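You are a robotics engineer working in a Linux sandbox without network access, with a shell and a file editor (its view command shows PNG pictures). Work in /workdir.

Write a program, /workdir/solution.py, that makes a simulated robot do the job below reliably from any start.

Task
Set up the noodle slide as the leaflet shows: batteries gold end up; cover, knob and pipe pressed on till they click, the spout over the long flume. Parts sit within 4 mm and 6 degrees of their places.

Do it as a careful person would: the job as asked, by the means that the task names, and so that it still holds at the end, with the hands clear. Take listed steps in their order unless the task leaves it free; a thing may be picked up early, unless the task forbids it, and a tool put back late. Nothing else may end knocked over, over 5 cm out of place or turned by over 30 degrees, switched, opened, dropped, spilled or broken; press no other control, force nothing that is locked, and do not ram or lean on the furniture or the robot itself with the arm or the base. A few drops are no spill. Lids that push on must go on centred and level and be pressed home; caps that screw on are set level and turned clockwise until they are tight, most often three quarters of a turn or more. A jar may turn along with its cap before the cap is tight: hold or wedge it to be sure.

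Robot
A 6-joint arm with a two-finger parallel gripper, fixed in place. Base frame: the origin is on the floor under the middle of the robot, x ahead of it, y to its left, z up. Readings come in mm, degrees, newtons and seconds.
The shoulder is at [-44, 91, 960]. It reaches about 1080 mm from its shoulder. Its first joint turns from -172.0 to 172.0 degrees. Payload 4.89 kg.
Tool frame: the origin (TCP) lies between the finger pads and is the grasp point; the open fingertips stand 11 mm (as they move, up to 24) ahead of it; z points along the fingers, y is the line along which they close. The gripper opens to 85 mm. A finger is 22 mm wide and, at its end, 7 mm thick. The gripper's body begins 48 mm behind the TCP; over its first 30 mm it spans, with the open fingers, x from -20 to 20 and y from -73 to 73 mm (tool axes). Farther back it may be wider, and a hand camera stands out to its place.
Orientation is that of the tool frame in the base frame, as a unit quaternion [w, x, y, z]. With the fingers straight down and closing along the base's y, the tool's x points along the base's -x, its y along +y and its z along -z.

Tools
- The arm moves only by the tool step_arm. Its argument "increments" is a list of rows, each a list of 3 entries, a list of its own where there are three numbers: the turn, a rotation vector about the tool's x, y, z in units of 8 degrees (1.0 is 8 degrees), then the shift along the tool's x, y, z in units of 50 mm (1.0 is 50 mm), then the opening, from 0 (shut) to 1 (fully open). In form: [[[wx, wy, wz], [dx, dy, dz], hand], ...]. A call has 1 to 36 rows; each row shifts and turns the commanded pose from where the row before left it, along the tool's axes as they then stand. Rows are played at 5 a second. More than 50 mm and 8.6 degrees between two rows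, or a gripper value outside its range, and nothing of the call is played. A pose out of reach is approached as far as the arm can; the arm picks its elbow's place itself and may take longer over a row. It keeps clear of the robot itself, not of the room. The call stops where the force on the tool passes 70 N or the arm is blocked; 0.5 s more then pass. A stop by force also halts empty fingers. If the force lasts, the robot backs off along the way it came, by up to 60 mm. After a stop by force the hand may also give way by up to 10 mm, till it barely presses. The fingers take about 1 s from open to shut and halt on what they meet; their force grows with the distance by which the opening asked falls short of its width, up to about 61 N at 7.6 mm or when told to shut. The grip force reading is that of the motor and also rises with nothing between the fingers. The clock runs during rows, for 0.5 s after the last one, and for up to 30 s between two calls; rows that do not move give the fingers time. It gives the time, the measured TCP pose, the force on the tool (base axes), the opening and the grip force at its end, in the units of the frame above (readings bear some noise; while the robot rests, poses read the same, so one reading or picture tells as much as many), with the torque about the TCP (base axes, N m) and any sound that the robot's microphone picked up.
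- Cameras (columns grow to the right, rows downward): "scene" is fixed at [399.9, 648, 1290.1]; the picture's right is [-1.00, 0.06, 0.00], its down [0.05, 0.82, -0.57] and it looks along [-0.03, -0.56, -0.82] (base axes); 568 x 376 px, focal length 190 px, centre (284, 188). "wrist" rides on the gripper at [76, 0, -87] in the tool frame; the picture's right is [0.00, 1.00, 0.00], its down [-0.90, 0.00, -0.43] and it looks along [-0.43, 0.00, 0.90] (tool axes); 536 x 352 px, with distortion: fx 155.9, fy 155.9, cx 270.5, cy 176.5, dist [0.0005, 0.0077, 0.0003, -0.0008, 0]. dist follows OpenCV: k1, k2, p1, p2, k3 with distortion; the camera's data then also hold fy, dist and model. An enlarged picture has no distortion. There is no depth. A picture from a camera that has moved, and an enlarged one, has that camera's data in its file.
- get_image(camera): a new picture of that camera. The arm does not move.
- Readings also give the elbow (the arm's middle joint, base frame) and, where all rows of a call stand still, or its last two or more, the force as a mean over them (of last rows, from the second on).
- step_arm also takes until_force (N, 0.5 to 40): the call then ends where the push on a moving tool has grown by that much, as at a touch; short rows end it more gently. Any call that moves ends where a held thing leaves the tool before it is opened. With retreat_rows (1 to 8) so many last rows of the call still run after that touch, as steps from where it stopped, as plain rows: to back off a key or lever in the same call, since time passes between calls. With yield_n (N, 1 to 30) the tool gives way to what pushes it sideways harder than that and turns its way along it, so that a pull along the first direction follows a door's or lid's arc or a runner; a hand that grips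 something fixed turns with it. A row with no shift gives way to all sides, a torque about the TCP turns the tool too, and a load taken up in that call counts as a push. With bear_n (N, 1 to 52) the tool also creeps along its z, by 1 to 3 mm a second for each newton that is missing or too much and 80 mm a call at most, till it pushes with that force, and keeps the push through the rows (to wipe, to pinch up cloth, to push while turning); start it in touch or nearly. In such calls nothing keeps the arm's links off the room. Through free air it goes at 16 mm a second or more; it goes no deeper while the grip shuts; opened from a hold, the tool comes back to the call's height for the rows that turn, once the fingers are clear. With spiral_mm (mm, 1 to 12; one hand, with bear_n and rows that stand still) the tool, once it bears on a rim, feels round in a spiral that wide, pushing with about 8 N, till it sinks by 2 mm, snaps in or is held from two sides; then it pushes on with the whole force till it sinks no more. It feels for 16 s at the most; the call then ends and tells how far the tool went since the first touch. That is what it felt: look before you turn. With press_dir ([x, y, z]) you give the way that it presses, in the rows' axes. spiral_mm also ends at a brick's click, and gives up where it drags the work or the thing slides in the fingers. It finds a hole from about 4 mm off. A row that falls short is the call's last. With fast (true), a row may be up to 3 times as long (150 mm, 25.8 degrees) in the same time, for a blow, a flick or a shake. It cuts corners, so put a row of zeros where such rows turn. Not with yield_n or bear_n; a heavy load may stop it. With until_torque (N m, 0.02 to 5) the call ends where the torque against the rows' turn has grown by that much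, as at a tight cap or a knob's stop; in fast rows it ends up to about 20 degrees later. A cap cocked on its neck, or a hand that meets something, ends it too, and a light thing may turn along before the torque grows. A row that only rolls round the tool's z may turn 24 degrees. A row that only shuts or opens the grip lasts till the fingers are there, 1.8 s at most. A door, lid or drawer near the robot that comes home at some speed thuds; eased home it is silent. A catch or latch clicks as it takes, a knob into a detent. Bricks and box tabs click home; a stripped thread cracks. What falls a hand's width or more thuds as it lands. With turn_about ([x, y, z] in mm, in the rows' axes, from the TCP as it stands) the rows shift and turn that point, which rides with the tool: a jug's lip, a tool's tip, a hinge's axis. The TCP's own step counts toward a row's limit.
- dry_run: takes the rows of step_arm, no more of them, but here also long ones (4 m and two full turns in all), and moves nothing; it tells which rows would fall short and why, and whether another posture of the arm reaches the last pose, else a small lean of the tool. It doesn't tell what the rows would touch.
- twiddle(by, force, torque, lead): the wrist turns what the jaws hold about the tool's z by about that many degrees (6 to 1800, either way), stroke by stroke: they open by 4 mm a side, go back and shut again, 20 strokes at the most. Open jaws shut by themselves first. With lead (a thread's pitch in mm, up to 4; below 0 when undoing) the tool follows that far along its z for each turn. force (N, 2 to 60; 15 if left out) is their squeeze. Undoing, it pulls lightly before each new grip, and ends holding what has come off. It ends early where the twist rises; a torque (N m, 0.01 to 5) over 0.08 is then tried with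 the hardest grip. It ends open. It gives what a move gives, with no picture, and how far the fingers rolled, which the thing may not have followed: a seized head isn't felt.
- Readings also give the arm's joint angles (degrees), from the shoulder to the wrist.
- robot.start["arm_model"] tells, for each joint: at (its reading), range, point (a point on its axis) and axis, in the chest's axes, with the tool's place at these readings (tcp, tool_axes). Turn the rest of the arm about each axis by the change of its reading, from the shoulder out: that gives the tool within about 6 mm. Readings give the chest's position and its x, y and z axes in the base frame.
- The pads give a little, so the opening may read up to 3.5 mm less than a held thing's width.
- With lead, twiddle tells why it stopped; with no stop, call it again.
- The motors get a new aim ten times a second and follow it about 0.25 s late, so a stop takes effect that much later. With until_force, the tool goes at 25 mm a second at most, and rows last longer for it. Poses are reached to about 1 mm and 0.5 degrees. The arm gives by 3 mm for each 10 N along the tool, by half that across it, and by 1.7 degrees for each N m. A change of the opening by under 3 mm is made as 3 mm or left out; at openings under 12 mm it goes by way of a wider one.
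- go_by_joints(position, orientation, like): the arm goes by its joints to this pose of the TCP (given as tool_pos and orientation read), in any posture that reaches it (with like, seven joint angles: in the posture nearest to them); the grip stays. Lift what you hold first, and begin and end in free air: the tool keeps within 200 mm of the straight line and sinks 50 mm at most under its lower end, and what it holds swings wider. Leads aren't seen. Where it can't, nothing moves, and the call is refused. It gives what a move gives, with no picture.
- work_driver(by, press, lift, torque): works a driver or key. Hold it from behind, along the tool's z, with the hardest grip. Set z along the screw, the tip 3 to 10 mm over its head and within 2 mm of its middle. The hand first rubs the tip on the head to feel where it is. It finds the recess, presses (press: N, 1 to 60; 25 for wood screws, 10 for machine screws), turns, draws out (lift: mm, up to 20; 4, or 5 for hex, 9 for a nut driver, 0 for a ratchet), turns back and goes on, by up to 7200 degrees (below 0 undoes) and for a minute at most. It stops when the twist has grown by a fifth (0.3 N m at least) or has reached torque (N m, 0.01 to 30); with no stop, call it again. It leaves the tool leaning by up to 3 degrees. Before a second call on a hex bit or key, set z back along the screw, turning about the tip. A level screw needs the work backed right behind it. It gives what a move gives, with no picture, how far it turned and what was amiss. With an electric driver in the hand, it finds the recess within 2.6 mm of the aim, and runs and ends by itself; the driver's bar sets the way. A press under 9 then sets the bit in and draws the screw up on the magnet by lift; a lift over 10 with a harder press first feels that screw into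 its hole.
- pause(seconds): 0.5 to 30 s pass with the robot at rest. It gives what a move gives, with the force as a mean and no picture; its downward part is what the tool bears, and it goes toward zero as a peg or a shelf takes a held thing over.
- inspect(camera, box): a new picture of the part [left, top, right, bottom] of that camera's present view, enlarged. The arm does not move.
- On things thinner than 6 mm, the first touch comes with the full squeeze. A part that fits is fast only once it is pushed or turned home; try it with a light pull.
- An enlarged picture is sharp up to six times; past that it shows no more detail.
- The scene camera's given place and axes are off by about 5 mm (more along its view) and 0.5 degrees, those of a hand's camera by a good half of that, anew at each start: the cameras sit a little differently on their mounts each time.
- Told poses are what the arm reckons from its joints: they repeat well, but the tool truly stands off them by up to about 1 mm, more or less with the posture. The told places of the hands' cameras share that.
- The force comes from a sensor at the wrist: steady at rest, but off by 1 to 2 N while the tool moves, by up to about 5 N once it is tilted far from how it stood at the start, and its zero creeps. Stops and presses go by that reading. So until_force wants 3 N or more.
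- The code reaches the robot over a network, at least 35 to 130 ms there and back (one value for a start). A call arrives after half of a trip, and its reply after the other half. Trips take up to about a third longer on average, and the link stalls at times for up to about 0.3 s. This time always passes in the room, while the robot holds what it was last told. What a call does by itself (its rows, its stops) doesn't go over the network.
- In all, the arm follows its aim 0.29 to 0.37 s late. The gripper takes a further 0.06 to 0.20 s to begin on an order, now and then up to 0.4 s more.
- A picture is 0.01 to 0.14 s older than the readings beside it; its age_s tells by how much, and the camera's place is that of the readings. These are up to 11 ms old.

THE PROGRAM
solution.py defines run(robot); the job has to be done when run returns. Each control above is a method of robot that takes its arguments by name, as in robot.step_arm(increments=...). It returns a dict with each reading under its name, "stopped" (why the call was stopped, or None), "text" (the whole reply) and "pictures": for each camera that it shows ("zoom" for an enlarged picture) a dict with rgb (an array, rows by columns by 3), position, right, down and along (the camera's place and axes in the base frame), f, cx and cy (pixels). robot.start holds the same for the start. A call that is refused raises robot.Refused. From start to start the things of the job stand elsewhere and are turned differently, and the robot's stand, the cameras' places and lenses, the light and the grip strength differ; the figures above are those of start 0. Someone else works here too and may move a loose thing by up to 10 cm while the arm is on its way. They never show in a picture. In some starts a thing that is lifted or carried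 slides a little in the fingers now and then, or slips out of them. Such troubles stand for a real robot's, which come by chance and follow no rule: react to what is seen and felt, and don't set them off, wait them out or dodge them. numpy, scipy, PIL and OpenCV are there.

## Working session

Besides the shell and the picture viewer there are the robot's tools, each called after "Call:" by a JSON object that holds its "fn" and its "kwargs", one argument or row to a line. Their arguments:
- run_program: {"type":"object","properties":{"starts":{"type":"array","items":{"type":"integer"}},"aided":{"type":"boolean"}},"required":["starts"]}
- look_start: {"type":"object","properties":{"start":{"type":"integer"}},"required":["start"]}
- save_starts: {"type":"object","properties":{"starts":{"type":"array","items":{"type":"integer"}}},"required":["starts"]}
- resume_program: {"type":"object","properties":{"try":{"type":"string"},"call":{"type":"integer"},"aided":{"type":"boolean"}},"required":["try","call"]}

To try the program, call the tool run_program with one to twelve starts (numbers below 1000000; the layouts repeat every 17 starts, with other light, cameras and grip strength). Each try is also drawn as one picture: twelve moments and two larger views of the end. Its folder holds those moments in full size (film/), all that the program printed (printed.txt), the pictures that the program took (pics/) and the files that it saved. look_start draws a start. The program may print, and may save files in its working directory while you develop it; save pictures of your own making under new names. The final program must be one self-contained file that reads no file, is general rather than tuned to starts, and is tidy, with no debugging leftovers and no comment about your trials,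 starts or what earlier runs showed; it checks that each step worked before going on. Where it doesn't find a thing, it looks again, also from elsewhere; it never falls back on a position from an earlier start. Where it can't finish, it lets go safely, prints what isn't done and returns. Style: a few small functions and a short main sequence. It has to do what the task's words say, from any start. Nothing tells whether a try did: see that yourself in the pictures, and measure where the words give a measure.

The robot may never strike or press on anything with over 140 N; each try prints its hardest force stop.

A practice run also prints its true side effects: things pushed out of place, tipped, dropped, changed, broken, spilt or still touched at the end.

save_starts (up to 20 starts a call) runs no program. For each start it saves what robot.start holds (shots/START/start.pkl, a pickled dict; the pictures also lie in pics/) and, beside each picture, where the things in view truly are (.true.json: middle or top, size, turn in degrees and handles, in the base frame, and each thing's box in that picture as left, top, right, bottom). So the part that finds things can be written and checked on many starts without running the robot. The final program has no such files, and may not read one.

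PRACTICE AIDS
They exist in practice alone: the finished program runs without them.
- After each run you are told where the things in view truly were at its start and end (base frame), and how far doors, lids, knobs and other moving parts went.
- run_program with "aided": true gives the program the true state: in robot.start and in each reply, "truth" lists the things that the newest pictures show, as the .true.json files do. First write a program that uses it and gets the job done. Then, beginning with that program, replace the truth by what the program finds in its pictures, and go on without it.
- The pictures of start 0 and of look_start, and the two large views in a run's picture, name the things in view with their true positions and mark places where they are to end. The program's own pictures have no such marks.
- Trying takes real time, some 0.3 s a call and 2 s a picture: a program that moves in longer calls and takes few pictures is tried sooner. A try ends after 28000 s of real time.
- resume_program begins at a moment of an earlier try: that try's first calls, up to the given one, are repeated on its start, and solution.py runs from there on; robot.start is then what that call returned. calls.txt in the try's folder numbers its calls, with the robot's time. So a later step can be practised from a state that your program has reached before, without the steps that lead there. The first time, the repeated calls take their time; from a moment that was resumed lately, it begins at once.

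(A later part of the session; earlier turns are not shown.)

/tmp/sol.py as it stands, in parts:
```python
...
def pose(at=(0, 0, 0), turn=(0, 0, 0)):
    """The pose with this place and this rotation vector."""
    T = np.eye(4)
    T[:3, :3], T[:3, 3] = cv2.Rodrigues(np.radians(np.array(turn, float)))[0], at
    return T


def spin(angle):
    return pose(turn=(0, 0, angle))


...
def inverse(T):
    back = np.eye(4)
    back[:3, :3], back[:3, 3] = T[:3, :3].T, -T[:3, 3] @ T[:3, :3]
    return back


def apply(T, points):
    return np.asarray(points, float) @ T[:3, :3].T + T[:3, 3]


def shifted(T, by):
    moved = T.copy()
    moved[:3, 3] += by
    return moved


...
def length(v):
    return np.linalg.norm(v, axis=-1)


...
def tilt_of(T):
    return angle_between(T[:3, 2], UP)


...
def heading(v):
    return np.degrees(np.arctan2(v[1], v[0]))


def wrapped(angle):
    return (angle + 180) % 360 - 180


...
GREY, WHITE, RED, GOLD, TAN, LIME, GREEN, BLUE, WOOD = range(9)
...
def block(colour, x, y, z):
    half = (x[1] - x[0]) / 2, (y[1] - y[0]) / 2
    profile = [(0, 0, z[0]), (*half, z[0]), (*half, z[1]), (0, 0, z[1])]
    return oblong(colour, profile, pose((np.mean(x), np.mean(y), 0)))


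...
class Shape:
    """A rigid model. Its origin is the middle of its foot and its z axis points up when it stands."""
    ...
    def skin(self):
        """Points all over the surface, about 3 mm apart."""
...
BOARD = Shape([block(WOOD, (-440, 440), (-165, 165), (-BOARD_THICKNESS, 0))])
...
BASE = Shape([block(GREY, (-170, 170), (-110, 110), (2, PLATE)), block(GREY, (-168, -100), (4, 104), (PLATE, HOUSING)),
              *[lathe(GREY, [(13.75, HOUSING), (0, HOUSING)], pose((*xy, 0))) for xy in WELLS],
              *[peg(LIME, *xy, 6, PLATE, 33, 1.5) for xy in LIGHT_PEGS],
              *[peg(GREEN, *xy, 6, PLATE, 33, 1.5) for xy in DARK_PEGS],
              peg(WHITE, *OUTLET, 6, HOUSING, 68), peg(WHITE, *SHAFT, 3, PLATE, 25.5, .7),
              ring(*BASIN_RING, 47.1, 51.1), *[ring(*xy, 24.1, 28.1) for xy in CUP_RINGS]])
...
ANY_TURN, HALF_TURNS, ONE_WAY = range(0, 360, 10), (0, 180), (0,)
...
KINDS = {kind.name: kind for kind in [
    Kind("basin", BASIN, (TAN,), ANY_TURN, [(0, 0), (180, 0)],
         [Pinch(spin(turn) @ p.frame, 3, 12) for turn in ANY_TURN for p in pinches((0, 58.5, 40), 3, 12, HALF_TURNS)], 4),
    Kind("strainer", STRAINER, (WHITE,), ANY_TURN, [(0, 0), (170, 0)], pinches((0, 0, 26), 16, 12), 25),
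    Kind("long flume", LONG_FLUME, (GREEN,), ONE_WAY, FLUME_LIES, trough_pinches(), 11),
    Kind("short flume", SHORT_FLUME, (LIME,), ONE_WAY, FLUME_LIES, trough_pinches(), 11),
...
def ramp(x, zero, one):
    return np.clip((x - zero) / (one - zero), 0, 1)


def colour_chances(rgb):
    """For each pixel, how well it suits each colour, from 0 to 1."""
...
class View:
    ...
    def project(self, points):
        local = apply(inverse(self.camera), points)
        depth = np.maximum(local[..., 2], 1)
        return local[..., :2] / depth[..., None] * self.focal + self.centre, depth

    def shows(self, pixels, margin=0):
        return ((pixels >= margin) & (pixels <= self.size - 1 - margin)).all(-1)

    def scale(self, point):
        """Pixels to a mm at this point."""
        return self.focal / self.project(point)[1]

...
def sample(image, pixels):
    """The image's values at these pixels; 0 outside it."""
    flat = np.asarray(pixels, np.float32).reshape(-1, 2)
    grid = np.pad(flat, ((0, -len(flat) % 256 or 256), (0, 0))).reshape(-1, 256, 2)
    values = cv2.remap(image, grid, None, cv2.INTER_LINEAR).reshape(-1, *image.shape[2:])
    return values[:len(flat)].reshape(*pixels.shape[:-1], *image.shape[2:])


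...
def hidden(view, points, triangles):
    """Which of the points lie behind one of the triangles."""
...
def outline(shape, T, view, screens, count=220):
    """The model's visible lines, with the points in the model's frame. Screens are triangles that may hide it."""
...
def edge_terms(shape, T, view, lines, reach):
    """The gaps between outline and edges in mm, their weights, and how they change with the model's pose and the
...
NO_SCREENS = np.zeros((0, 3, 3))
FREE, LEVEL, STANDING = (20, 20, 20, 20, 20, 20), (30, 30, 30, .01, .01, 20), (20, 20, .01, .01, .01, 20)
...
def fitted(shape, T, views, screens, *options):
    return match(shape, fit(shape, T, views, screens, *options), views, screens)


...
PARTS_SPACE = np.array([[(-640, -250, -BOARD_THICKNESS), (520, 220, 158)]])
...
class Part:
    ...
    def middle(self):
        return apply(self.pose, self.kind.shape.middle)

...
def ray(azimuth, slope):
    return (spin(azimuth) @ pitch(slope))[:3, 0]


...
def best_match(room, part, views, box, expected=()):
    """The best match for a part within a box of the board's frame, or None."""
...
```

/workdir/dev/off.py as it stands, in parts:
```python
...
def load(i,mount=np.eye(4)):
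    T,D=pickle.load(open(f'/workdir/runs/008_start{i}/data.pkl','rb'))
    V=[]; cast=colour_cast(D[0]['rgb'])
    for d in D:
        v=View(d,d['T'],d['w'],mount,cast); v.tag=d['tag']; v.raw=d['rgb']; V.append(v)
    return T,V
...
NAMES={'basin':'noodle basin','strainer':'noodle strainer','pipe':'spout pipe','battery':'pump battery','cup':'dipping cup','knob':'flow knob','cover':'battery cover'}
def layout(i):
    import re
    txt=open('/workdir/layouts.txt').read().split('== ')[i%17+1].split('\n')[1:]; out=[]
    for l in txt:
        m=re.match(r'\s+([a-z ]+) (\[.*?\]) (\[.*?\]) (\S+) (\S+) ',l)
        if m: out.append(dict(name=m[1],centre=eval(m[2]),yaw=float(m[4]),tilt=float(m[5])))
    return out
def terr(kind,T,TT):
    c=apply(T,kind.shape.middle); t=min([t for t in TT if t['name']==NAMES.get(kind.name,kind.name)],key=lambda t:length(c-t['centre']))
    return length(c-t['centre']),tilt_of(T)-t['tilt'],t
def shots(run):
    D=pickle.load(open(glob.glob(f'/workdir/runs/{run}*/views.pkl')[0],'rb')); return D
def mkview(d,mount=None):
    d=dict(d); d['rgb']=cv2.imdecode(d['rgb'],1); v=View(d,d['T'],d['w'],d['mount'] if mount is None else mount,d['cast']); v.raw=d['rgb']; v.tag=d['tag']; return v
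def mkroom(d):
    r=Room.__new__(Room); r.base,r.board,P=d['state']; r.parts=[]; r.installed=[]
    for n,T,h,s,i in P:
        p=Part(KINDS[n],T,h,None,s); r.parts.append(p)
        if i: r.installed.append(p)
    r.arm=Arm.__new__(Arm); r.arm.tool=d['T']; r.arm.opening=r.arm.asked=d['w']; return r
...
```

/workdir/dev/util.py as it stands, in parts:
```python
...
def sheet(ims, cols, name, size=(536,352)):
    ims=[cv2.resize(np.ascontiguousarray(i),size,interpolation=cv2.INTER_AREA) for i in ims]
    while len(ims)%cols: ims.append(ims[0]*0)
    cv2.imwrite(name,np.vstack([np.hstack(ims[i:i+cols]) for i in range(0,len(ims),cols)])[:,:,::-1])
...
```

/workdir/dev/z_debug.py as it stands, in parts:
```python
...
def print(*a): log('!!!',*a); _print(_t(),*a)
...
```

View /workdir/v.png

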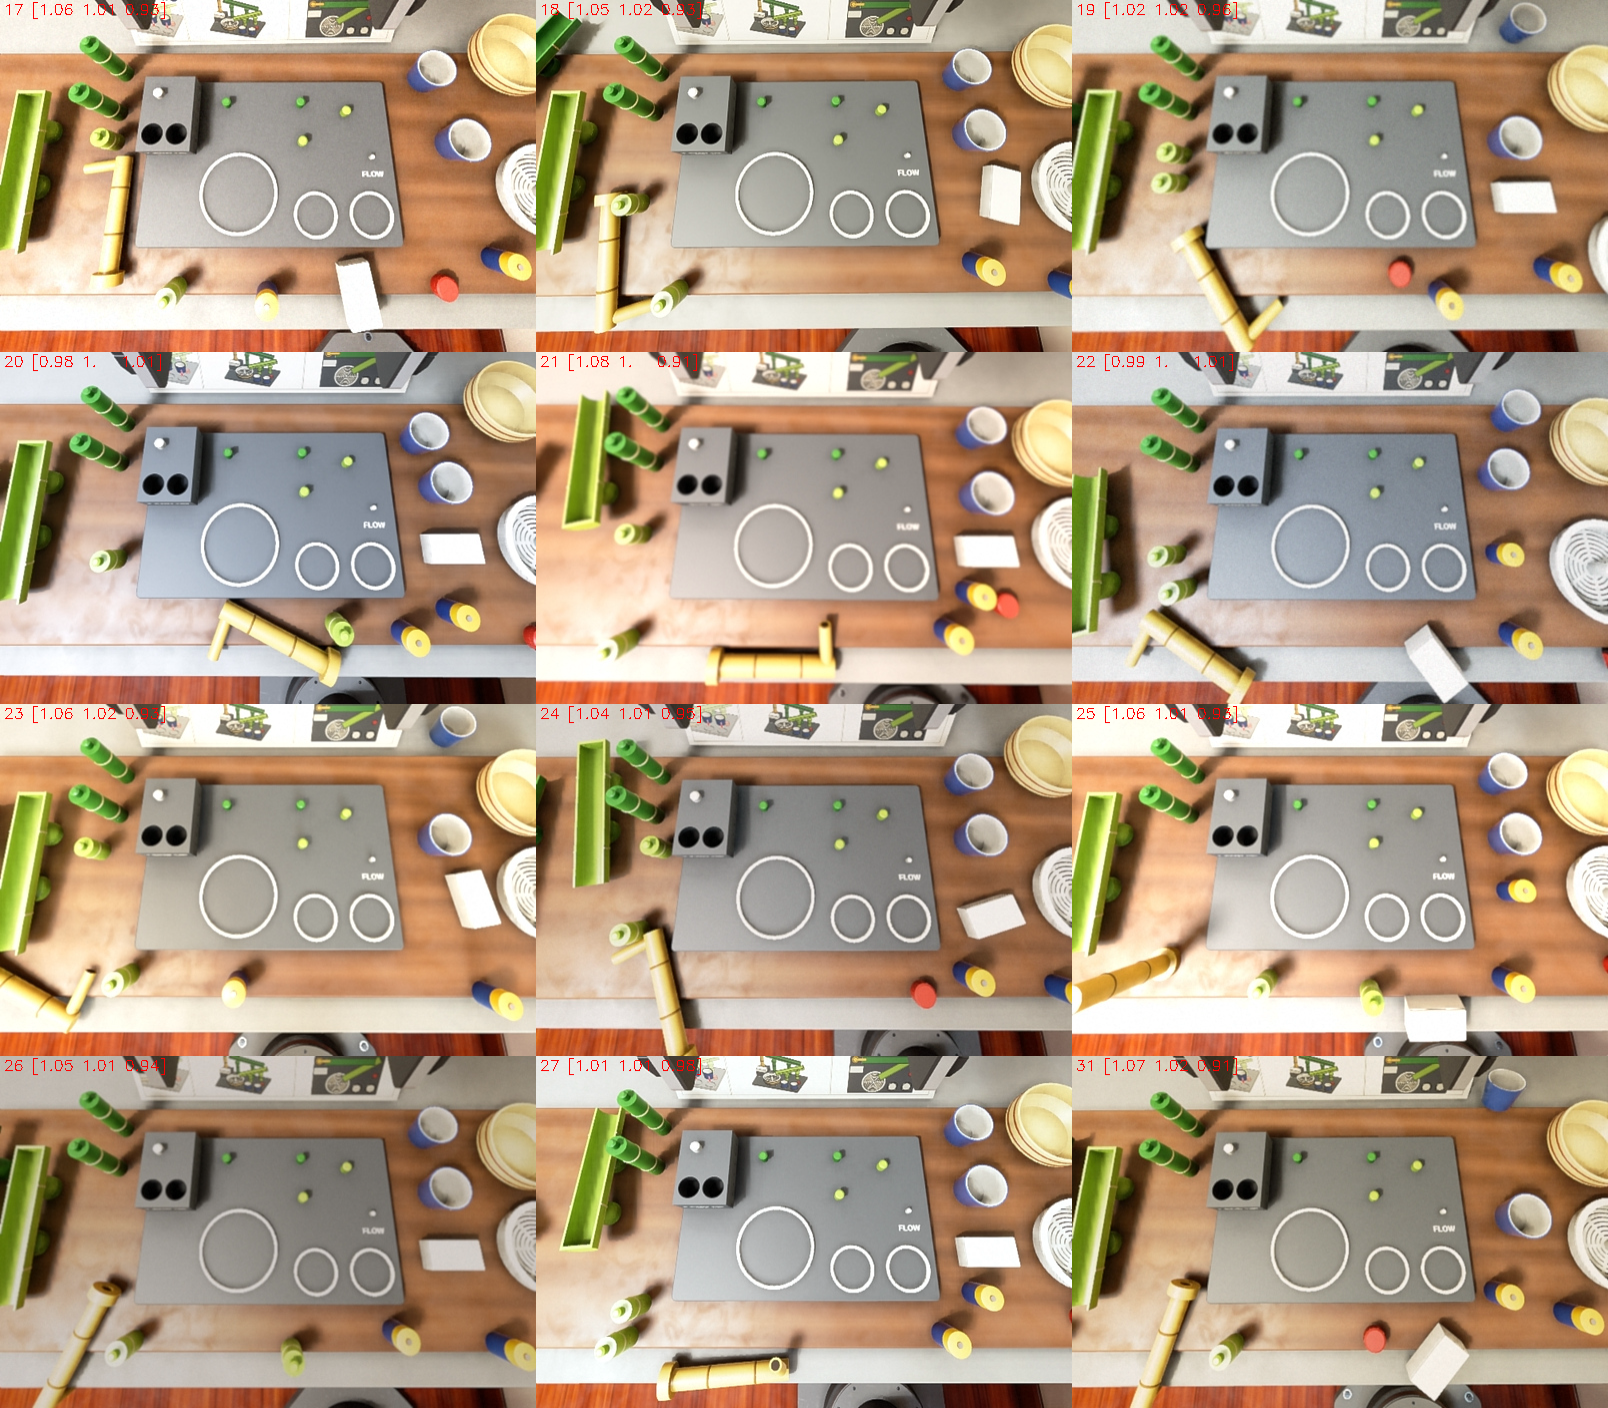

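```bash
cd /workdir/dev; cat > t_survey.py <<'E'
from off import *
import sys
from multiprocessing import Pool
cv2.setNumThreads(1)
S=list(range(17,28))+[31]
def one(s):
    D=shots(f'012_start{s}'); V=[mkview(d) for d in D[7:17]]; room=mkroom(D[20]); TT=layout(s); out=[]; t0=time.process_time(); res=[]
    for part in room.lost:
        f=best_match(room,part,V,PARTS_SPACE[0]); part.pose=f and f.pose
        if f is None: out.append(f'{part.kind.name}: NONE'); continue
        e,dt,t=terr(part.kind,f.pose,TT); dy=wrapped(heading(f.pose[:3,0])-t['yaw']) if part.kind.spins!=ANY_TURN else 0
        if part.kind.name=='cover': dy=(dy+90)%180-90
        out.append(f"{part.kind.name}: {f.share:.2f}"+(f" ERR {e:.0f} {dt:.0f} {dy:.0f}" if e>3 or abs(dt)>4 or abs(dy)>4 else ''))
    pickle.dump([(p.kind.name,p.pose) for p in room.parts],open(f'/tmp/sv{s}.pkl','wb'))
    return f'{s} [{time.process_time()-t0:.0f}s] '+'; '.join(out)
if __name__=='__main__':
    with Pool(2) as p:
        for r in p.imap(one,[int(a) for a in sys.argv[1:]] or S): print(r,flush=True)
E
export OMP_NUM_THREADS=1 OPENBLAS_NUM_THREADS=1; time python3 t_survey.py
```

```text
17 [22s] basin: 0.55; strainer: 0.85; long flume: 0.75; short flume: 0.68; pipe: 0.68 ERR 27 -0 166; tall pillar: 0.61; tall pillar: 0.54; short pillar: 0.81; short pillar: 0.70; battery: 0.57; battery: 0.50; cup: 0.40; cup: NONE; knob: 0.76; cover: 0.51 ERR 13 5 -0
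18 [22s] basin: 0.55; strainer: 0.82; long flume: 0.52; short flume: 0.65; pipe: 0.62; tall pillar: 0.63; tall pillar: 0.57; short pillar: 0.78; short pillar: 0.68; battery: 0.59; battery: 0.58; cup: 0.42; cup: NONE; knob: 0.76; cover: 0.86
19 [20s] basin: 0.49; strainer: 0.66; long flume: 0.51 ERR 6 17 -2; short flume: 0.50; pipe: 0.48; tall pillar: 0.51; tall pillar: 0.45; short pillar: 0.61; short pillar: 0.56; battery: 0.51; battery: 0.45; cup: NONE; cup: NONE; knob: 0.56; cover: 0.75
20 [21s] basin: 0.68; strainer: 0.43 ERR 10 0 0; long flume: 0.53; short flume: 0.63; pipe: 0.70; tall pillar: 0.70; tall pillar: 0.63; short pillar: 0.81; short pillar: 0.85; battery: 0.67; battery: 0.67; cup: NONE; cup: NONE; knob: 0.70; cover: 0.84
21 [19s] basin: NONE; strainer: 0.65; long flume: 0.51 ERR 10 20 -2; short flume: 0.55; pipe: 0.47; tall pillar: 0.49; tall pillar: 0.43; short pillar: 0.57; short pillar: 0.49; battery: NONE; battery: NONE; cup: NONE; cup: NONE; knob: 0.61 ERR 3 1 0; cover: 0.55
22 [21s] basin: 0.53 ERR 7 4 0; strainer: 0.44 ERR 14 4 0; long flume: 0.54; short flume: 0.57; pipe: 0.54 ERR 14 0 -6; tall pillar: 0.66; tall pillar: 0.60; short pillar: 0.72; short pillar: 0.68; battery: 0.73; battery: 0.69; cup: NONE; cup: NONE; knob: 0.73; cover: 0.87
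23 [19s] basin: NONE; strainer: 0.43 ERR 25 6 0; long flume: 0.57 ERR 1 4 0; short flume: 0.68; pipe: NONE; tall pillar: 0.57; tall pillar: 0.51; short pillar: 0.74; short pillar: 0.73; battery: 0.48; battery: 0.49; cup: 0.45; cup: NONE; knob: 0.70; cover: 0.82
24 [22s] basin: 0.62; strainer: 0.80; long flume: 0.62; short flume: 0.69; pipe: 0.50 ERR 27 -1 -54; tall pillar: 0.67; tall pillar: 0.54; short pillar: 0.80; short pillar: 0.67; battery: 0.68; battery: 0.65; cup: NONE; cup: NONE; knob: 0.73; cover: 0.88
25 [20s] basin: NONE; strainer: 0.73; long flume: 0.51 ERR 6 17 -2; short flume: 0.42 ERR 11 12 -2; pipe: 0.46 ERR 27 0 95; tall pillar: 0.64; tall pillar: 0.53; short pillar: 0.61; short pillar: 0.62; battery: 0.52; battery: 0.42; cup: NONE; cup: NONE; knob: 0.66; cover: 0.71 ERR 3 -8 -0
26 [21s] basin: 0.50; strainer: 0.47 ERR 4 10 0; long flume: 0.54 ERR 5 11 -1; short flume: 0.50; pipe: 0.59 ERR 3 0 39; tall pillar: 0.45; tall pillar: 0.49; short pillar: 0.60; short pillar: 0.54; battery: 0.50; battery: 0.44; cup: NONE; cup: NONE; knob: 0.66; cover: 0.77
27 [22s] basin: 0.50; strainer: 0.83; long flume: 0.68; short flume: 0.70; pipe: 0.53; tall pillar: 0.64; tall pillar: 0.62; short pillar: 0.83; short pillar: 0.80; battery: 0.58; battery: 0.57; cup: 0.42; cup: NONE; knob: 0.71; cover: 0.87
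31 [21s] basin: 0.57; strainer: 0.46 ERR 13 4 0; long flume: 0.48 ERR 12 15 179; short flume: 0.65; pipe: 0.64 ERR 4 -0 -32; tall pillar: 0.55; tall pillar: 0.52; short pillar: 0.66; short pillar: 0.62; battery: 0.55; battery: 0.44; cup: 0.53 ERR 4 -3 0; cup: NONE; knob: 0.69; cover: 0.83
real	2m10.523s
user	4m12.291s
sys	0m1.061s
```

```bash
cd /workdir/dev; cat >> off.py <<'E'
def truthpose(kind,t,roll=0):
    off={'short flume':13.4,'long flume':12.5,'pipe':17.75}.get(kind.name,0)
    h={'battery':25,'pipe':75}.get(kind.name,kind.shape.middle[2])
    R=spin(t['yaw']); return shifted(R,np.array(t['centre'])-apply(R,(off,0,h)))
def crop(v,im,p,half,size=400):
    c=v.project(p)[0]; h=half*v.scale(p); k=size/(2*h)
    M=np.array([[-k,0,size/2+k*c[0]],[0,-k,size/2+k*c[1]]])
    return cv2.warpAffine(im,M,(size,size),flags=cv2.INTER_CUBIC),M
def detail(v,shape,T,screens=NO_SCREENS,size=400,marks=True,label=''):
    im,M=crop(v,v.raw,apply(T,shape.middle),shape.radius*1.25,size)
    L=outline(shape,T,v,screens)
    if len(L.points) and marks:
        gap,w,_,g=edge_terms(shape,T,v,L,1); ok=w*ramp(abs(gap),.5+1.2*g,.3+.5*g)
        for p,o in zip(v.project(apply(T,L.points))[0],ok):
            q=M@np.r_[p,1]; cv2.circle(im,(int(round(q[0])),int(round(q[1]))),1,(255,0,255) if o<.33 else (255,160,0) if o<.66 else (0,255,255),-1)
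    cv2.putText(im,label,(3,14),0,.5,(255,0,0),1)
    return im
def closeups(s):
    D=shots(f'012_start{s}'); TT=layout(s); out=[]
    for i in range(17,62,3):
        k=KINDS[D[i]['tag'][6:]]; V=[mkview(d) for d in D[i:i+3]]
        ts=[t for t in TT if t['name']==NAMES.get(k.name,k.name)]
        t=min(ts,key=lambda t:sum(length(v.project(np.array(t['centre']))[0]-v.size/2) for v in V))
        out.append((k,t,V))
    return mkroom(D[20]),out
E
cat > t_d.py <<'E'
from off import *
ims=[]
for s in (21,26):
  room,C=closeups(s)
  for name in sys.argv[1].split(','):
    k,t,V=[c for c in C if c[0].name==name][0]
    f=fitted(k.shape,truthpose(k,t),V,NO_SCREENS,3,STANDING)
    ims+=[detail(V[j],k.shape,f.pose,label=f'{s} {f.share:.2f}') for j in (0,1)]
sheet(ims,4,'/workdir/v.png',(400,400))
E
python3 t_d.py cup,basin,battery,strainer
```

```text
(no output)
```

View /workdir/v.png

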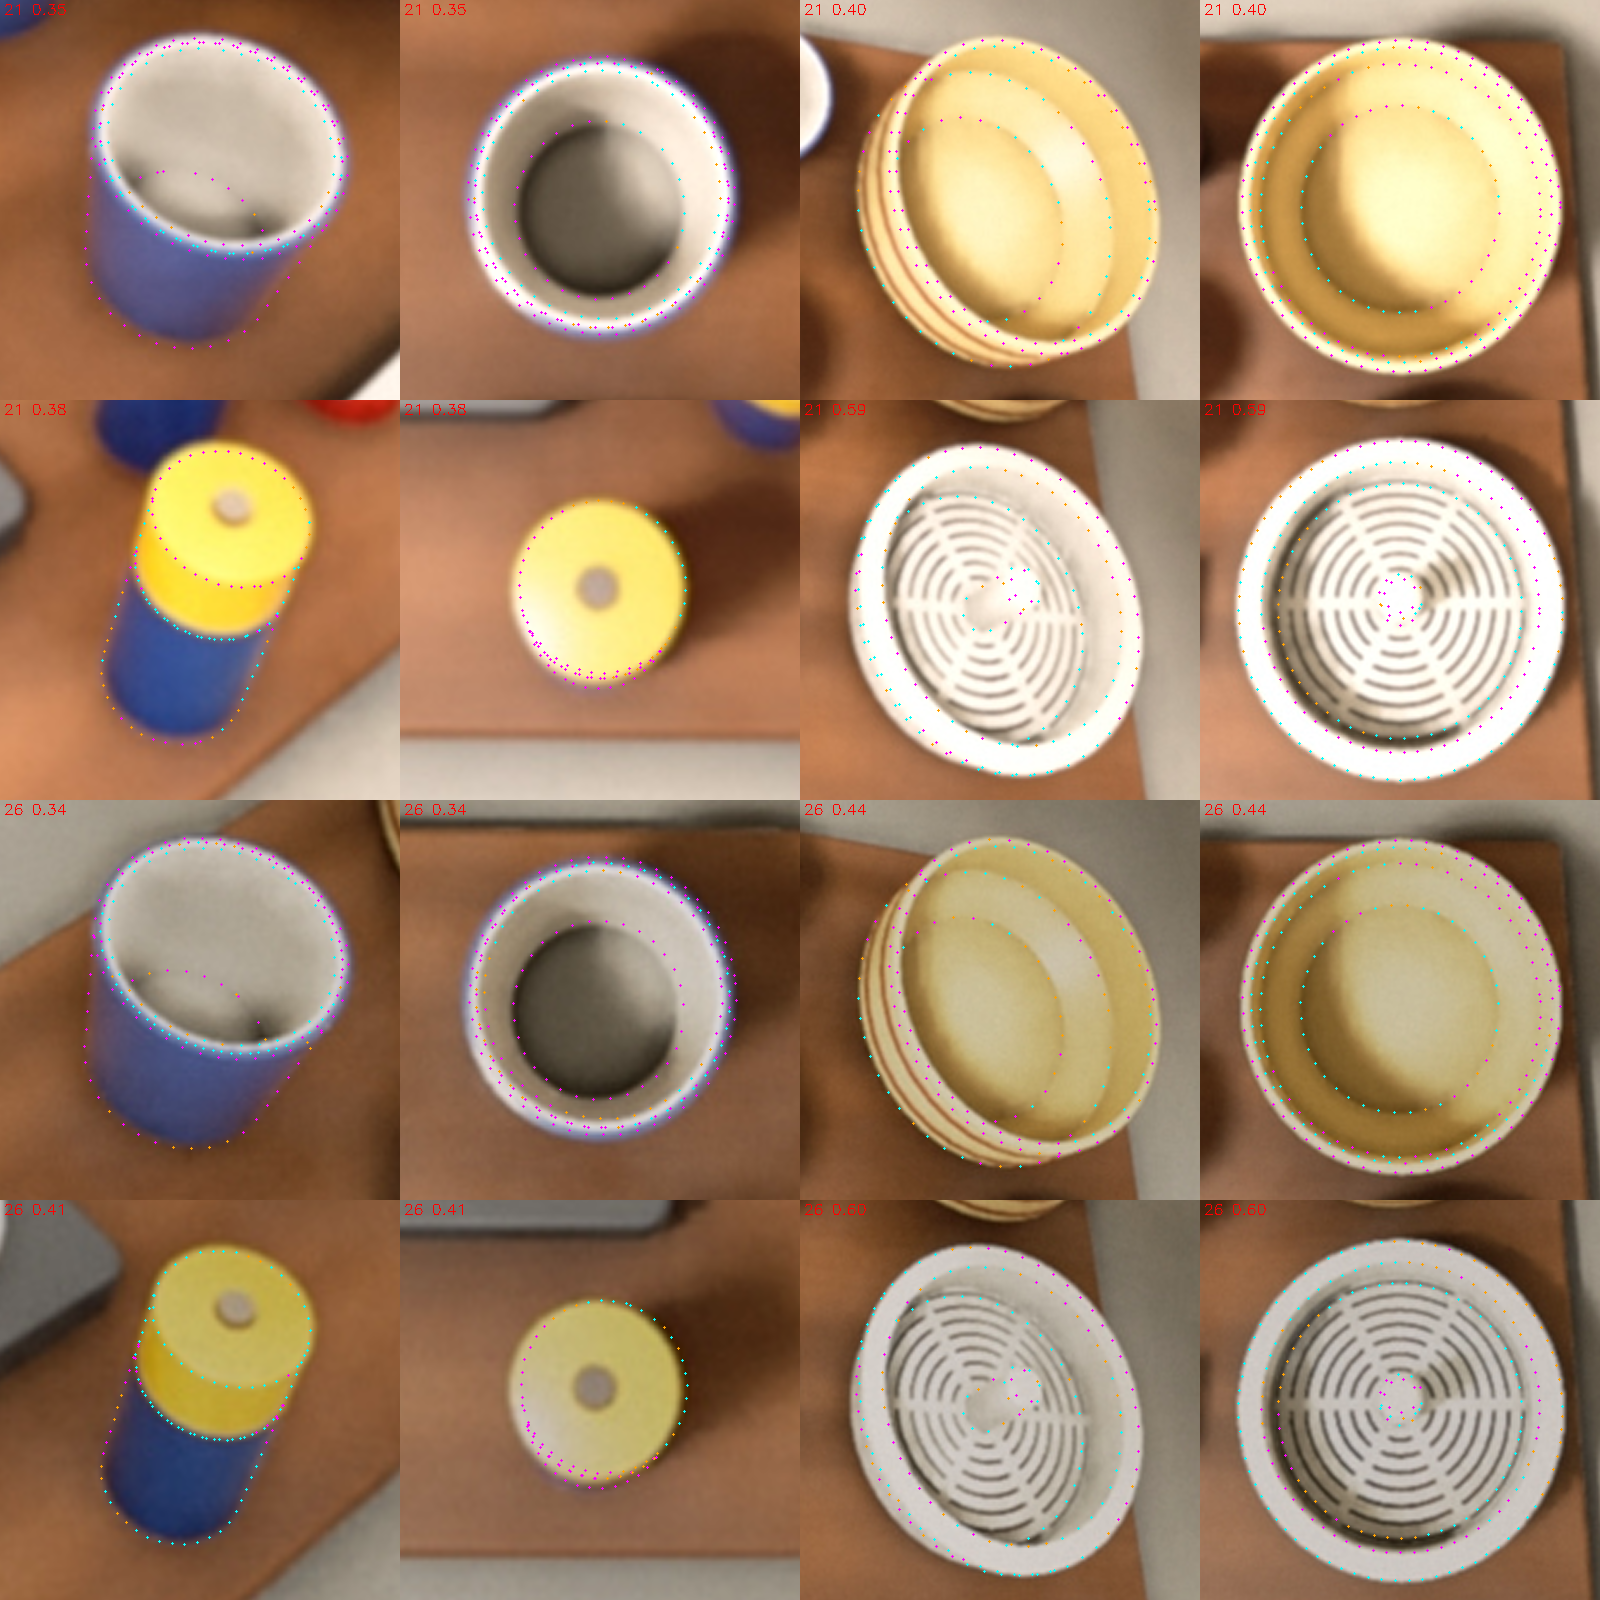

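```bash
cd /workdir/dev; cat > mk_gt.py <<'E'
from off import *
from multiprocessing import Pool
cv2.setNumThreads(1)
S=list(range(17,28))+[31]
def one(s):
    room,C=closeups(s); out=[None]*15; r=np.random.default_rng(0)
    order=sorted(range(15),key=lambda i:C[i][1]['tilt']>0)
    for i in order:
        k,t,V=C[i]; sc=np.vstack([apply(BASE_T,BASE.corners)[BASE.faces] for BASE_T in [room.base]]+[apply(o[1],KINDS[o[0]].shape.corners)[KINDS[o[0]].shape.faces] for o in out if o])
        T0=truthpose(k,t); c=np.array(t['centre'])
        if t['tilt']==0:
            T0[2,3]=room.board[2,3]-(12 if T0[2,3]<736 else 0)
            f=fitted(k.shape,T0,V,sc,2,(1,1,.01,.01,.01,1))
        else:
            cand=[]
            for az in range(0,360,15):
                for sp in ([0] if k.spins==ANY_TURN else range(0,360,15) if k.name=='pipe' else [t['yaw']]):
                    R=pose(turn=ray(az,0)*t['tilt'])@spin(sp); T=shifted(R@shifted(T0,-c)@np.eye(4),c) if False else pose(c)@R@inverse(spin(t['yaw']))@shifted(T0,-c)
                    P=apply(T,k.shape.skin[::7]); cand.append((np.mean([sample(v.colours[k.colours[0]],v.project(P)[0]).mean() for v in V]),T))
            cand.sort(key=lambda x:-x[0])
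            f=max((fitted(k.shape,T,V,sc,4,(2,2,2,5,5,5)) for _,T in cand[:24]),key=lambda f:f.worth)
        out[i]=(k.name,f.pose,f.share)
    return out
if __name__=='__main__':
    with Pool(2) as p: G=dict(zip(S,p.map(one,S)))
    pickle.dump(G,open('gt.pkl','wb'))
    ims=[]
    for s in S:
        room,C=closeups(s)
        for (k,t,V),(n,T,sh) in zip(C,G[s]):
            if t['tilt']>0: ims.append(detail(V[len(ims)%2*2],k.shape,T,size=300,label=f"{s} {sh:.2f} {tilt_of(T):.0f}/{t['tilt']}"))
    sheet(ims,6,'/workdir/v.png',(300,300))
E
export OMP_NUM_THREADS=1 OPENBLAS_NUM_THREADS=1; time python3 mk_gt.py
```

```text
real	0m37.883s
user	0m57.610s
sys	0m1.627s
```

View /workdir/v.png

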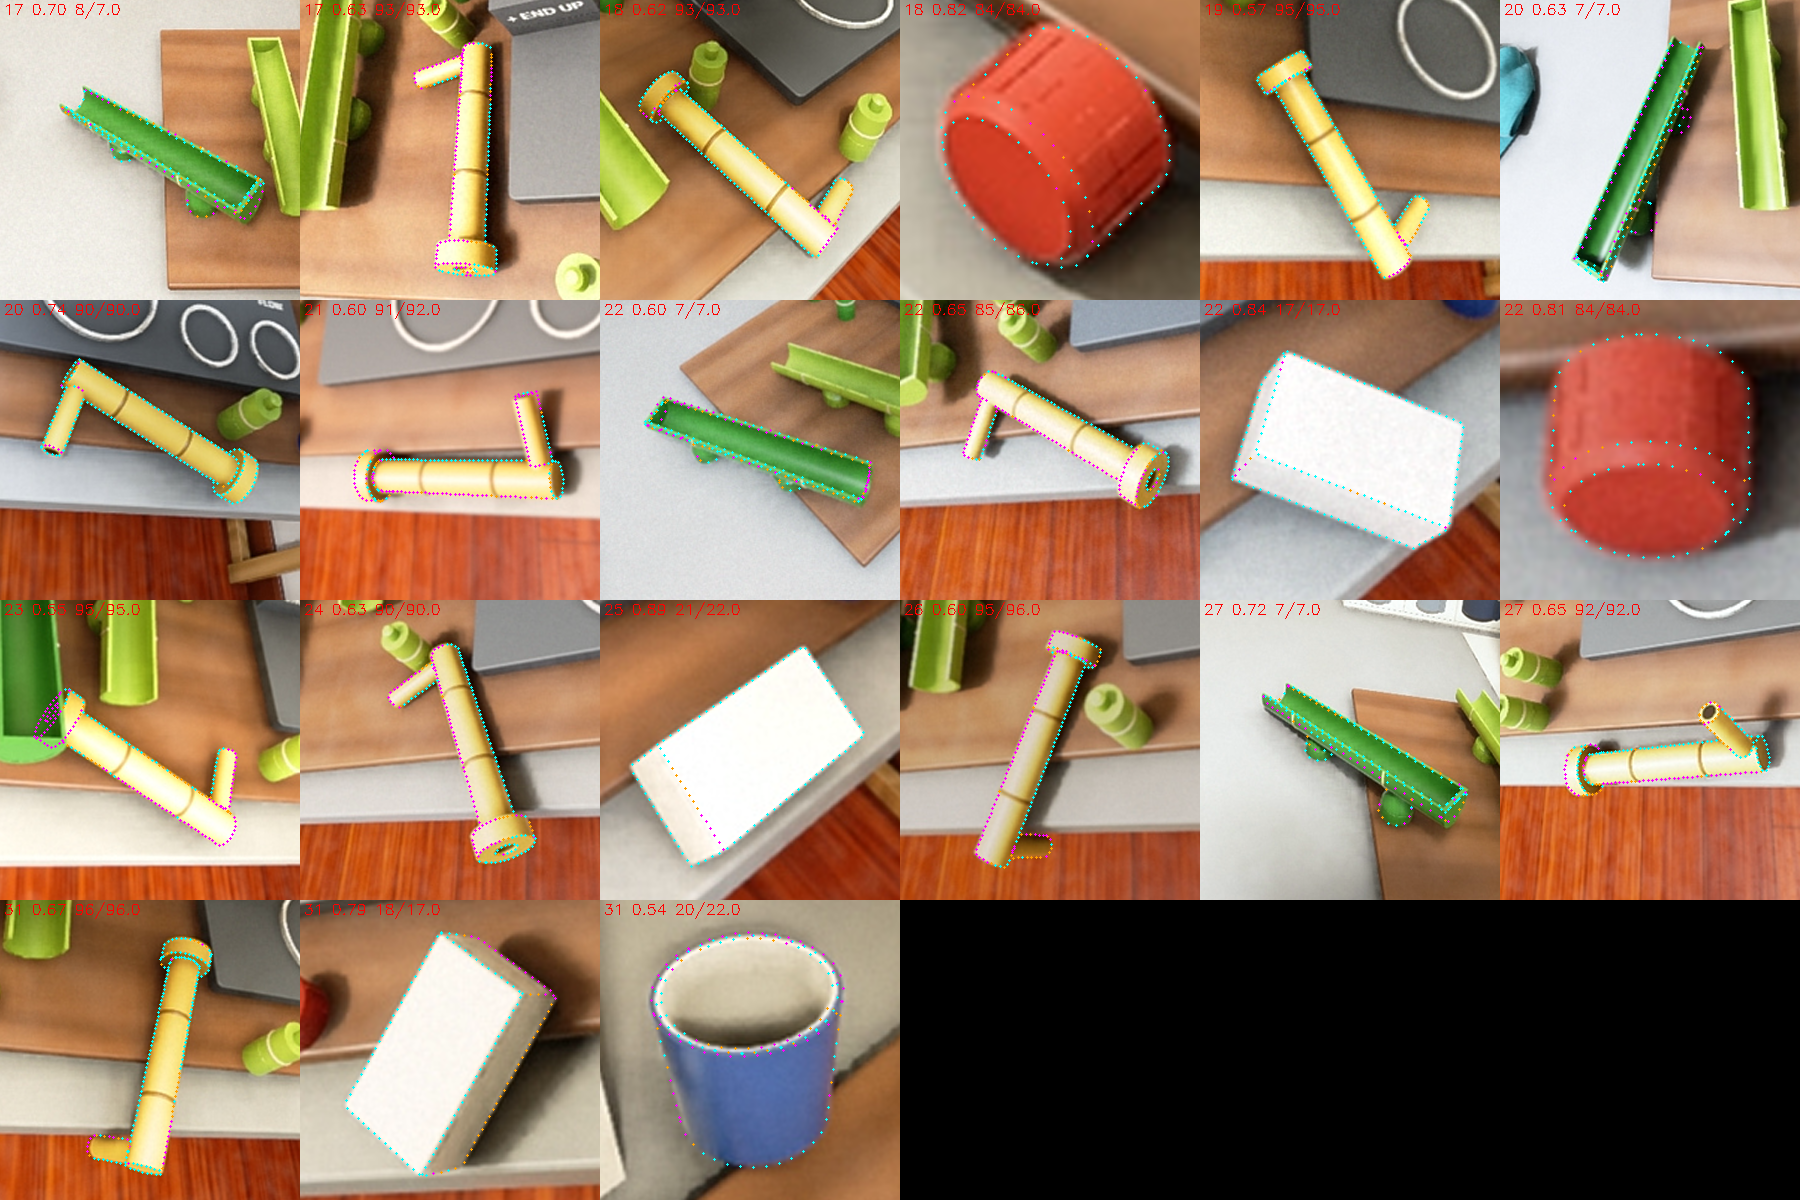

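```bash
cd /workdir/dev; cat > t_col.py <<'E'
from off import *
G=pickle.load(open('gt.pkl','rb')); out={}
r=np.random.default_rng(0)
def tri(sh,T): return apply(T,sh.corners)[sh.faces]
for s in G:
    D=shots(f'012_start{s}'); room=mkroom(D[20]); things=[(n,KINDS[n].shape,T) for n,T,_ in G[s]]+[('base',BASE,room.base),('board',BOARD,room.board),('table',Shape([block(GREY,(-640,600),(-205,184),(-40,-12))]),room.board)]
    alltri=np.vstack([tri(sh,T) for _,sh,T in things])
    for d in D[7:17]+D[17::2]:
        v=mkview(d); sc=np.r_[alltri,v.fingers]
        for n,sh,T in things:
            t=tri(sh,T); nn=np.cross(t[:,1]-t[:,0],t[:,2]-t[:,0]); a=(nn*(v.camera[:3,3]-t.mean(1))).sum(1).clip(0)
            f=r.choice(len(t),40 if n not in('board','table') else 300,p=a/a.sum()); u=r.dirichlet((1,1,1),len(f)); P=(t[f]*u[...,None]).sum(1)
            cos=(nn[f]/length(nn[f])[:,None]*(v.camera[:3,3]-P)).sum(1)/length(v.camera[:3,3]-P)
            px=v.project(P)[0]; ok=v.shows(px,3)&(cos>.35)&(sample(v.free,px)>.99)
            if not ok.any(): continue
            ok[ok]=~hidden(v,P[ok],sc)
            for c,x in zip(sh.face_colours[f][ok],sample(v.rgb,px[ok])): out.setdefault((n,int(c)),[]).append((*x,*d['cast'],s))
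pickle.dump({k:np.array(v) for k,v in out.items()},open('/tmp/col.pkl','wb'))
E
cat > t_col2.py <<'E'
from off import *
C=pickle.load(open('/tmp/col.pkl','rb')); ims=[]
for (n,c),X in sorted(C.items()):
    if len(X)<300 or n=='base' and c!=0: continue
    hsv=cv2.cvtColor((X[None,:,:3]/X[None,:,3:6]/255).astype(np.float32),cv2.COLOR_RGB2HSV)[0]
    im=np.full((300,460,3),40,np.uint8); h=(hsv[:,0]+30)%360-30; lo=150 if c==BLUE else -30
    for g in range(lo,lo+181,15): cv2.line(im,(int((g-lo)*2.5),0),(int((g-lo)*2.5),300),(90,90,90)); cv2.putText(im,str(g),(int((g-lo)*2.5),295),0,.33,(200,200,200))
    for g in np.arange(0,1,.1): cv2.line(im,(0,int(280-g*280)),(460,int(280-g*280)),(90,90,90))
    x=((h-lo)*2.5).astype(int).clip(0,459); y=(280-hsv[:,1]*280).astype(int).clip(0,299); clip=X[:,:3].max(1)>250
    im[y,x]=np.where(clip[:,None],(255,0,255),np.where(hsv[:,2:]<.3,(0,160,255),(255,255,0)))
    ch=colour_chances((X[None,:,:3]/X[None,:,3:6]).astype(np.float32))[:,0] if len(sys.argv)<2 else None
    cv2.putText(im,f'{n} {c} {ch[c].mean():.2f}',(200,14),0,.5,(255,255,255)); ims.append(im)
sheet(ims,4,'/workdir/v.png',(460,300))
E
time python3 t_col.py; python3 t_col2.py
```

```text
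real	0m22.761s
user	0m30.852s
sys	0m0.220s
```

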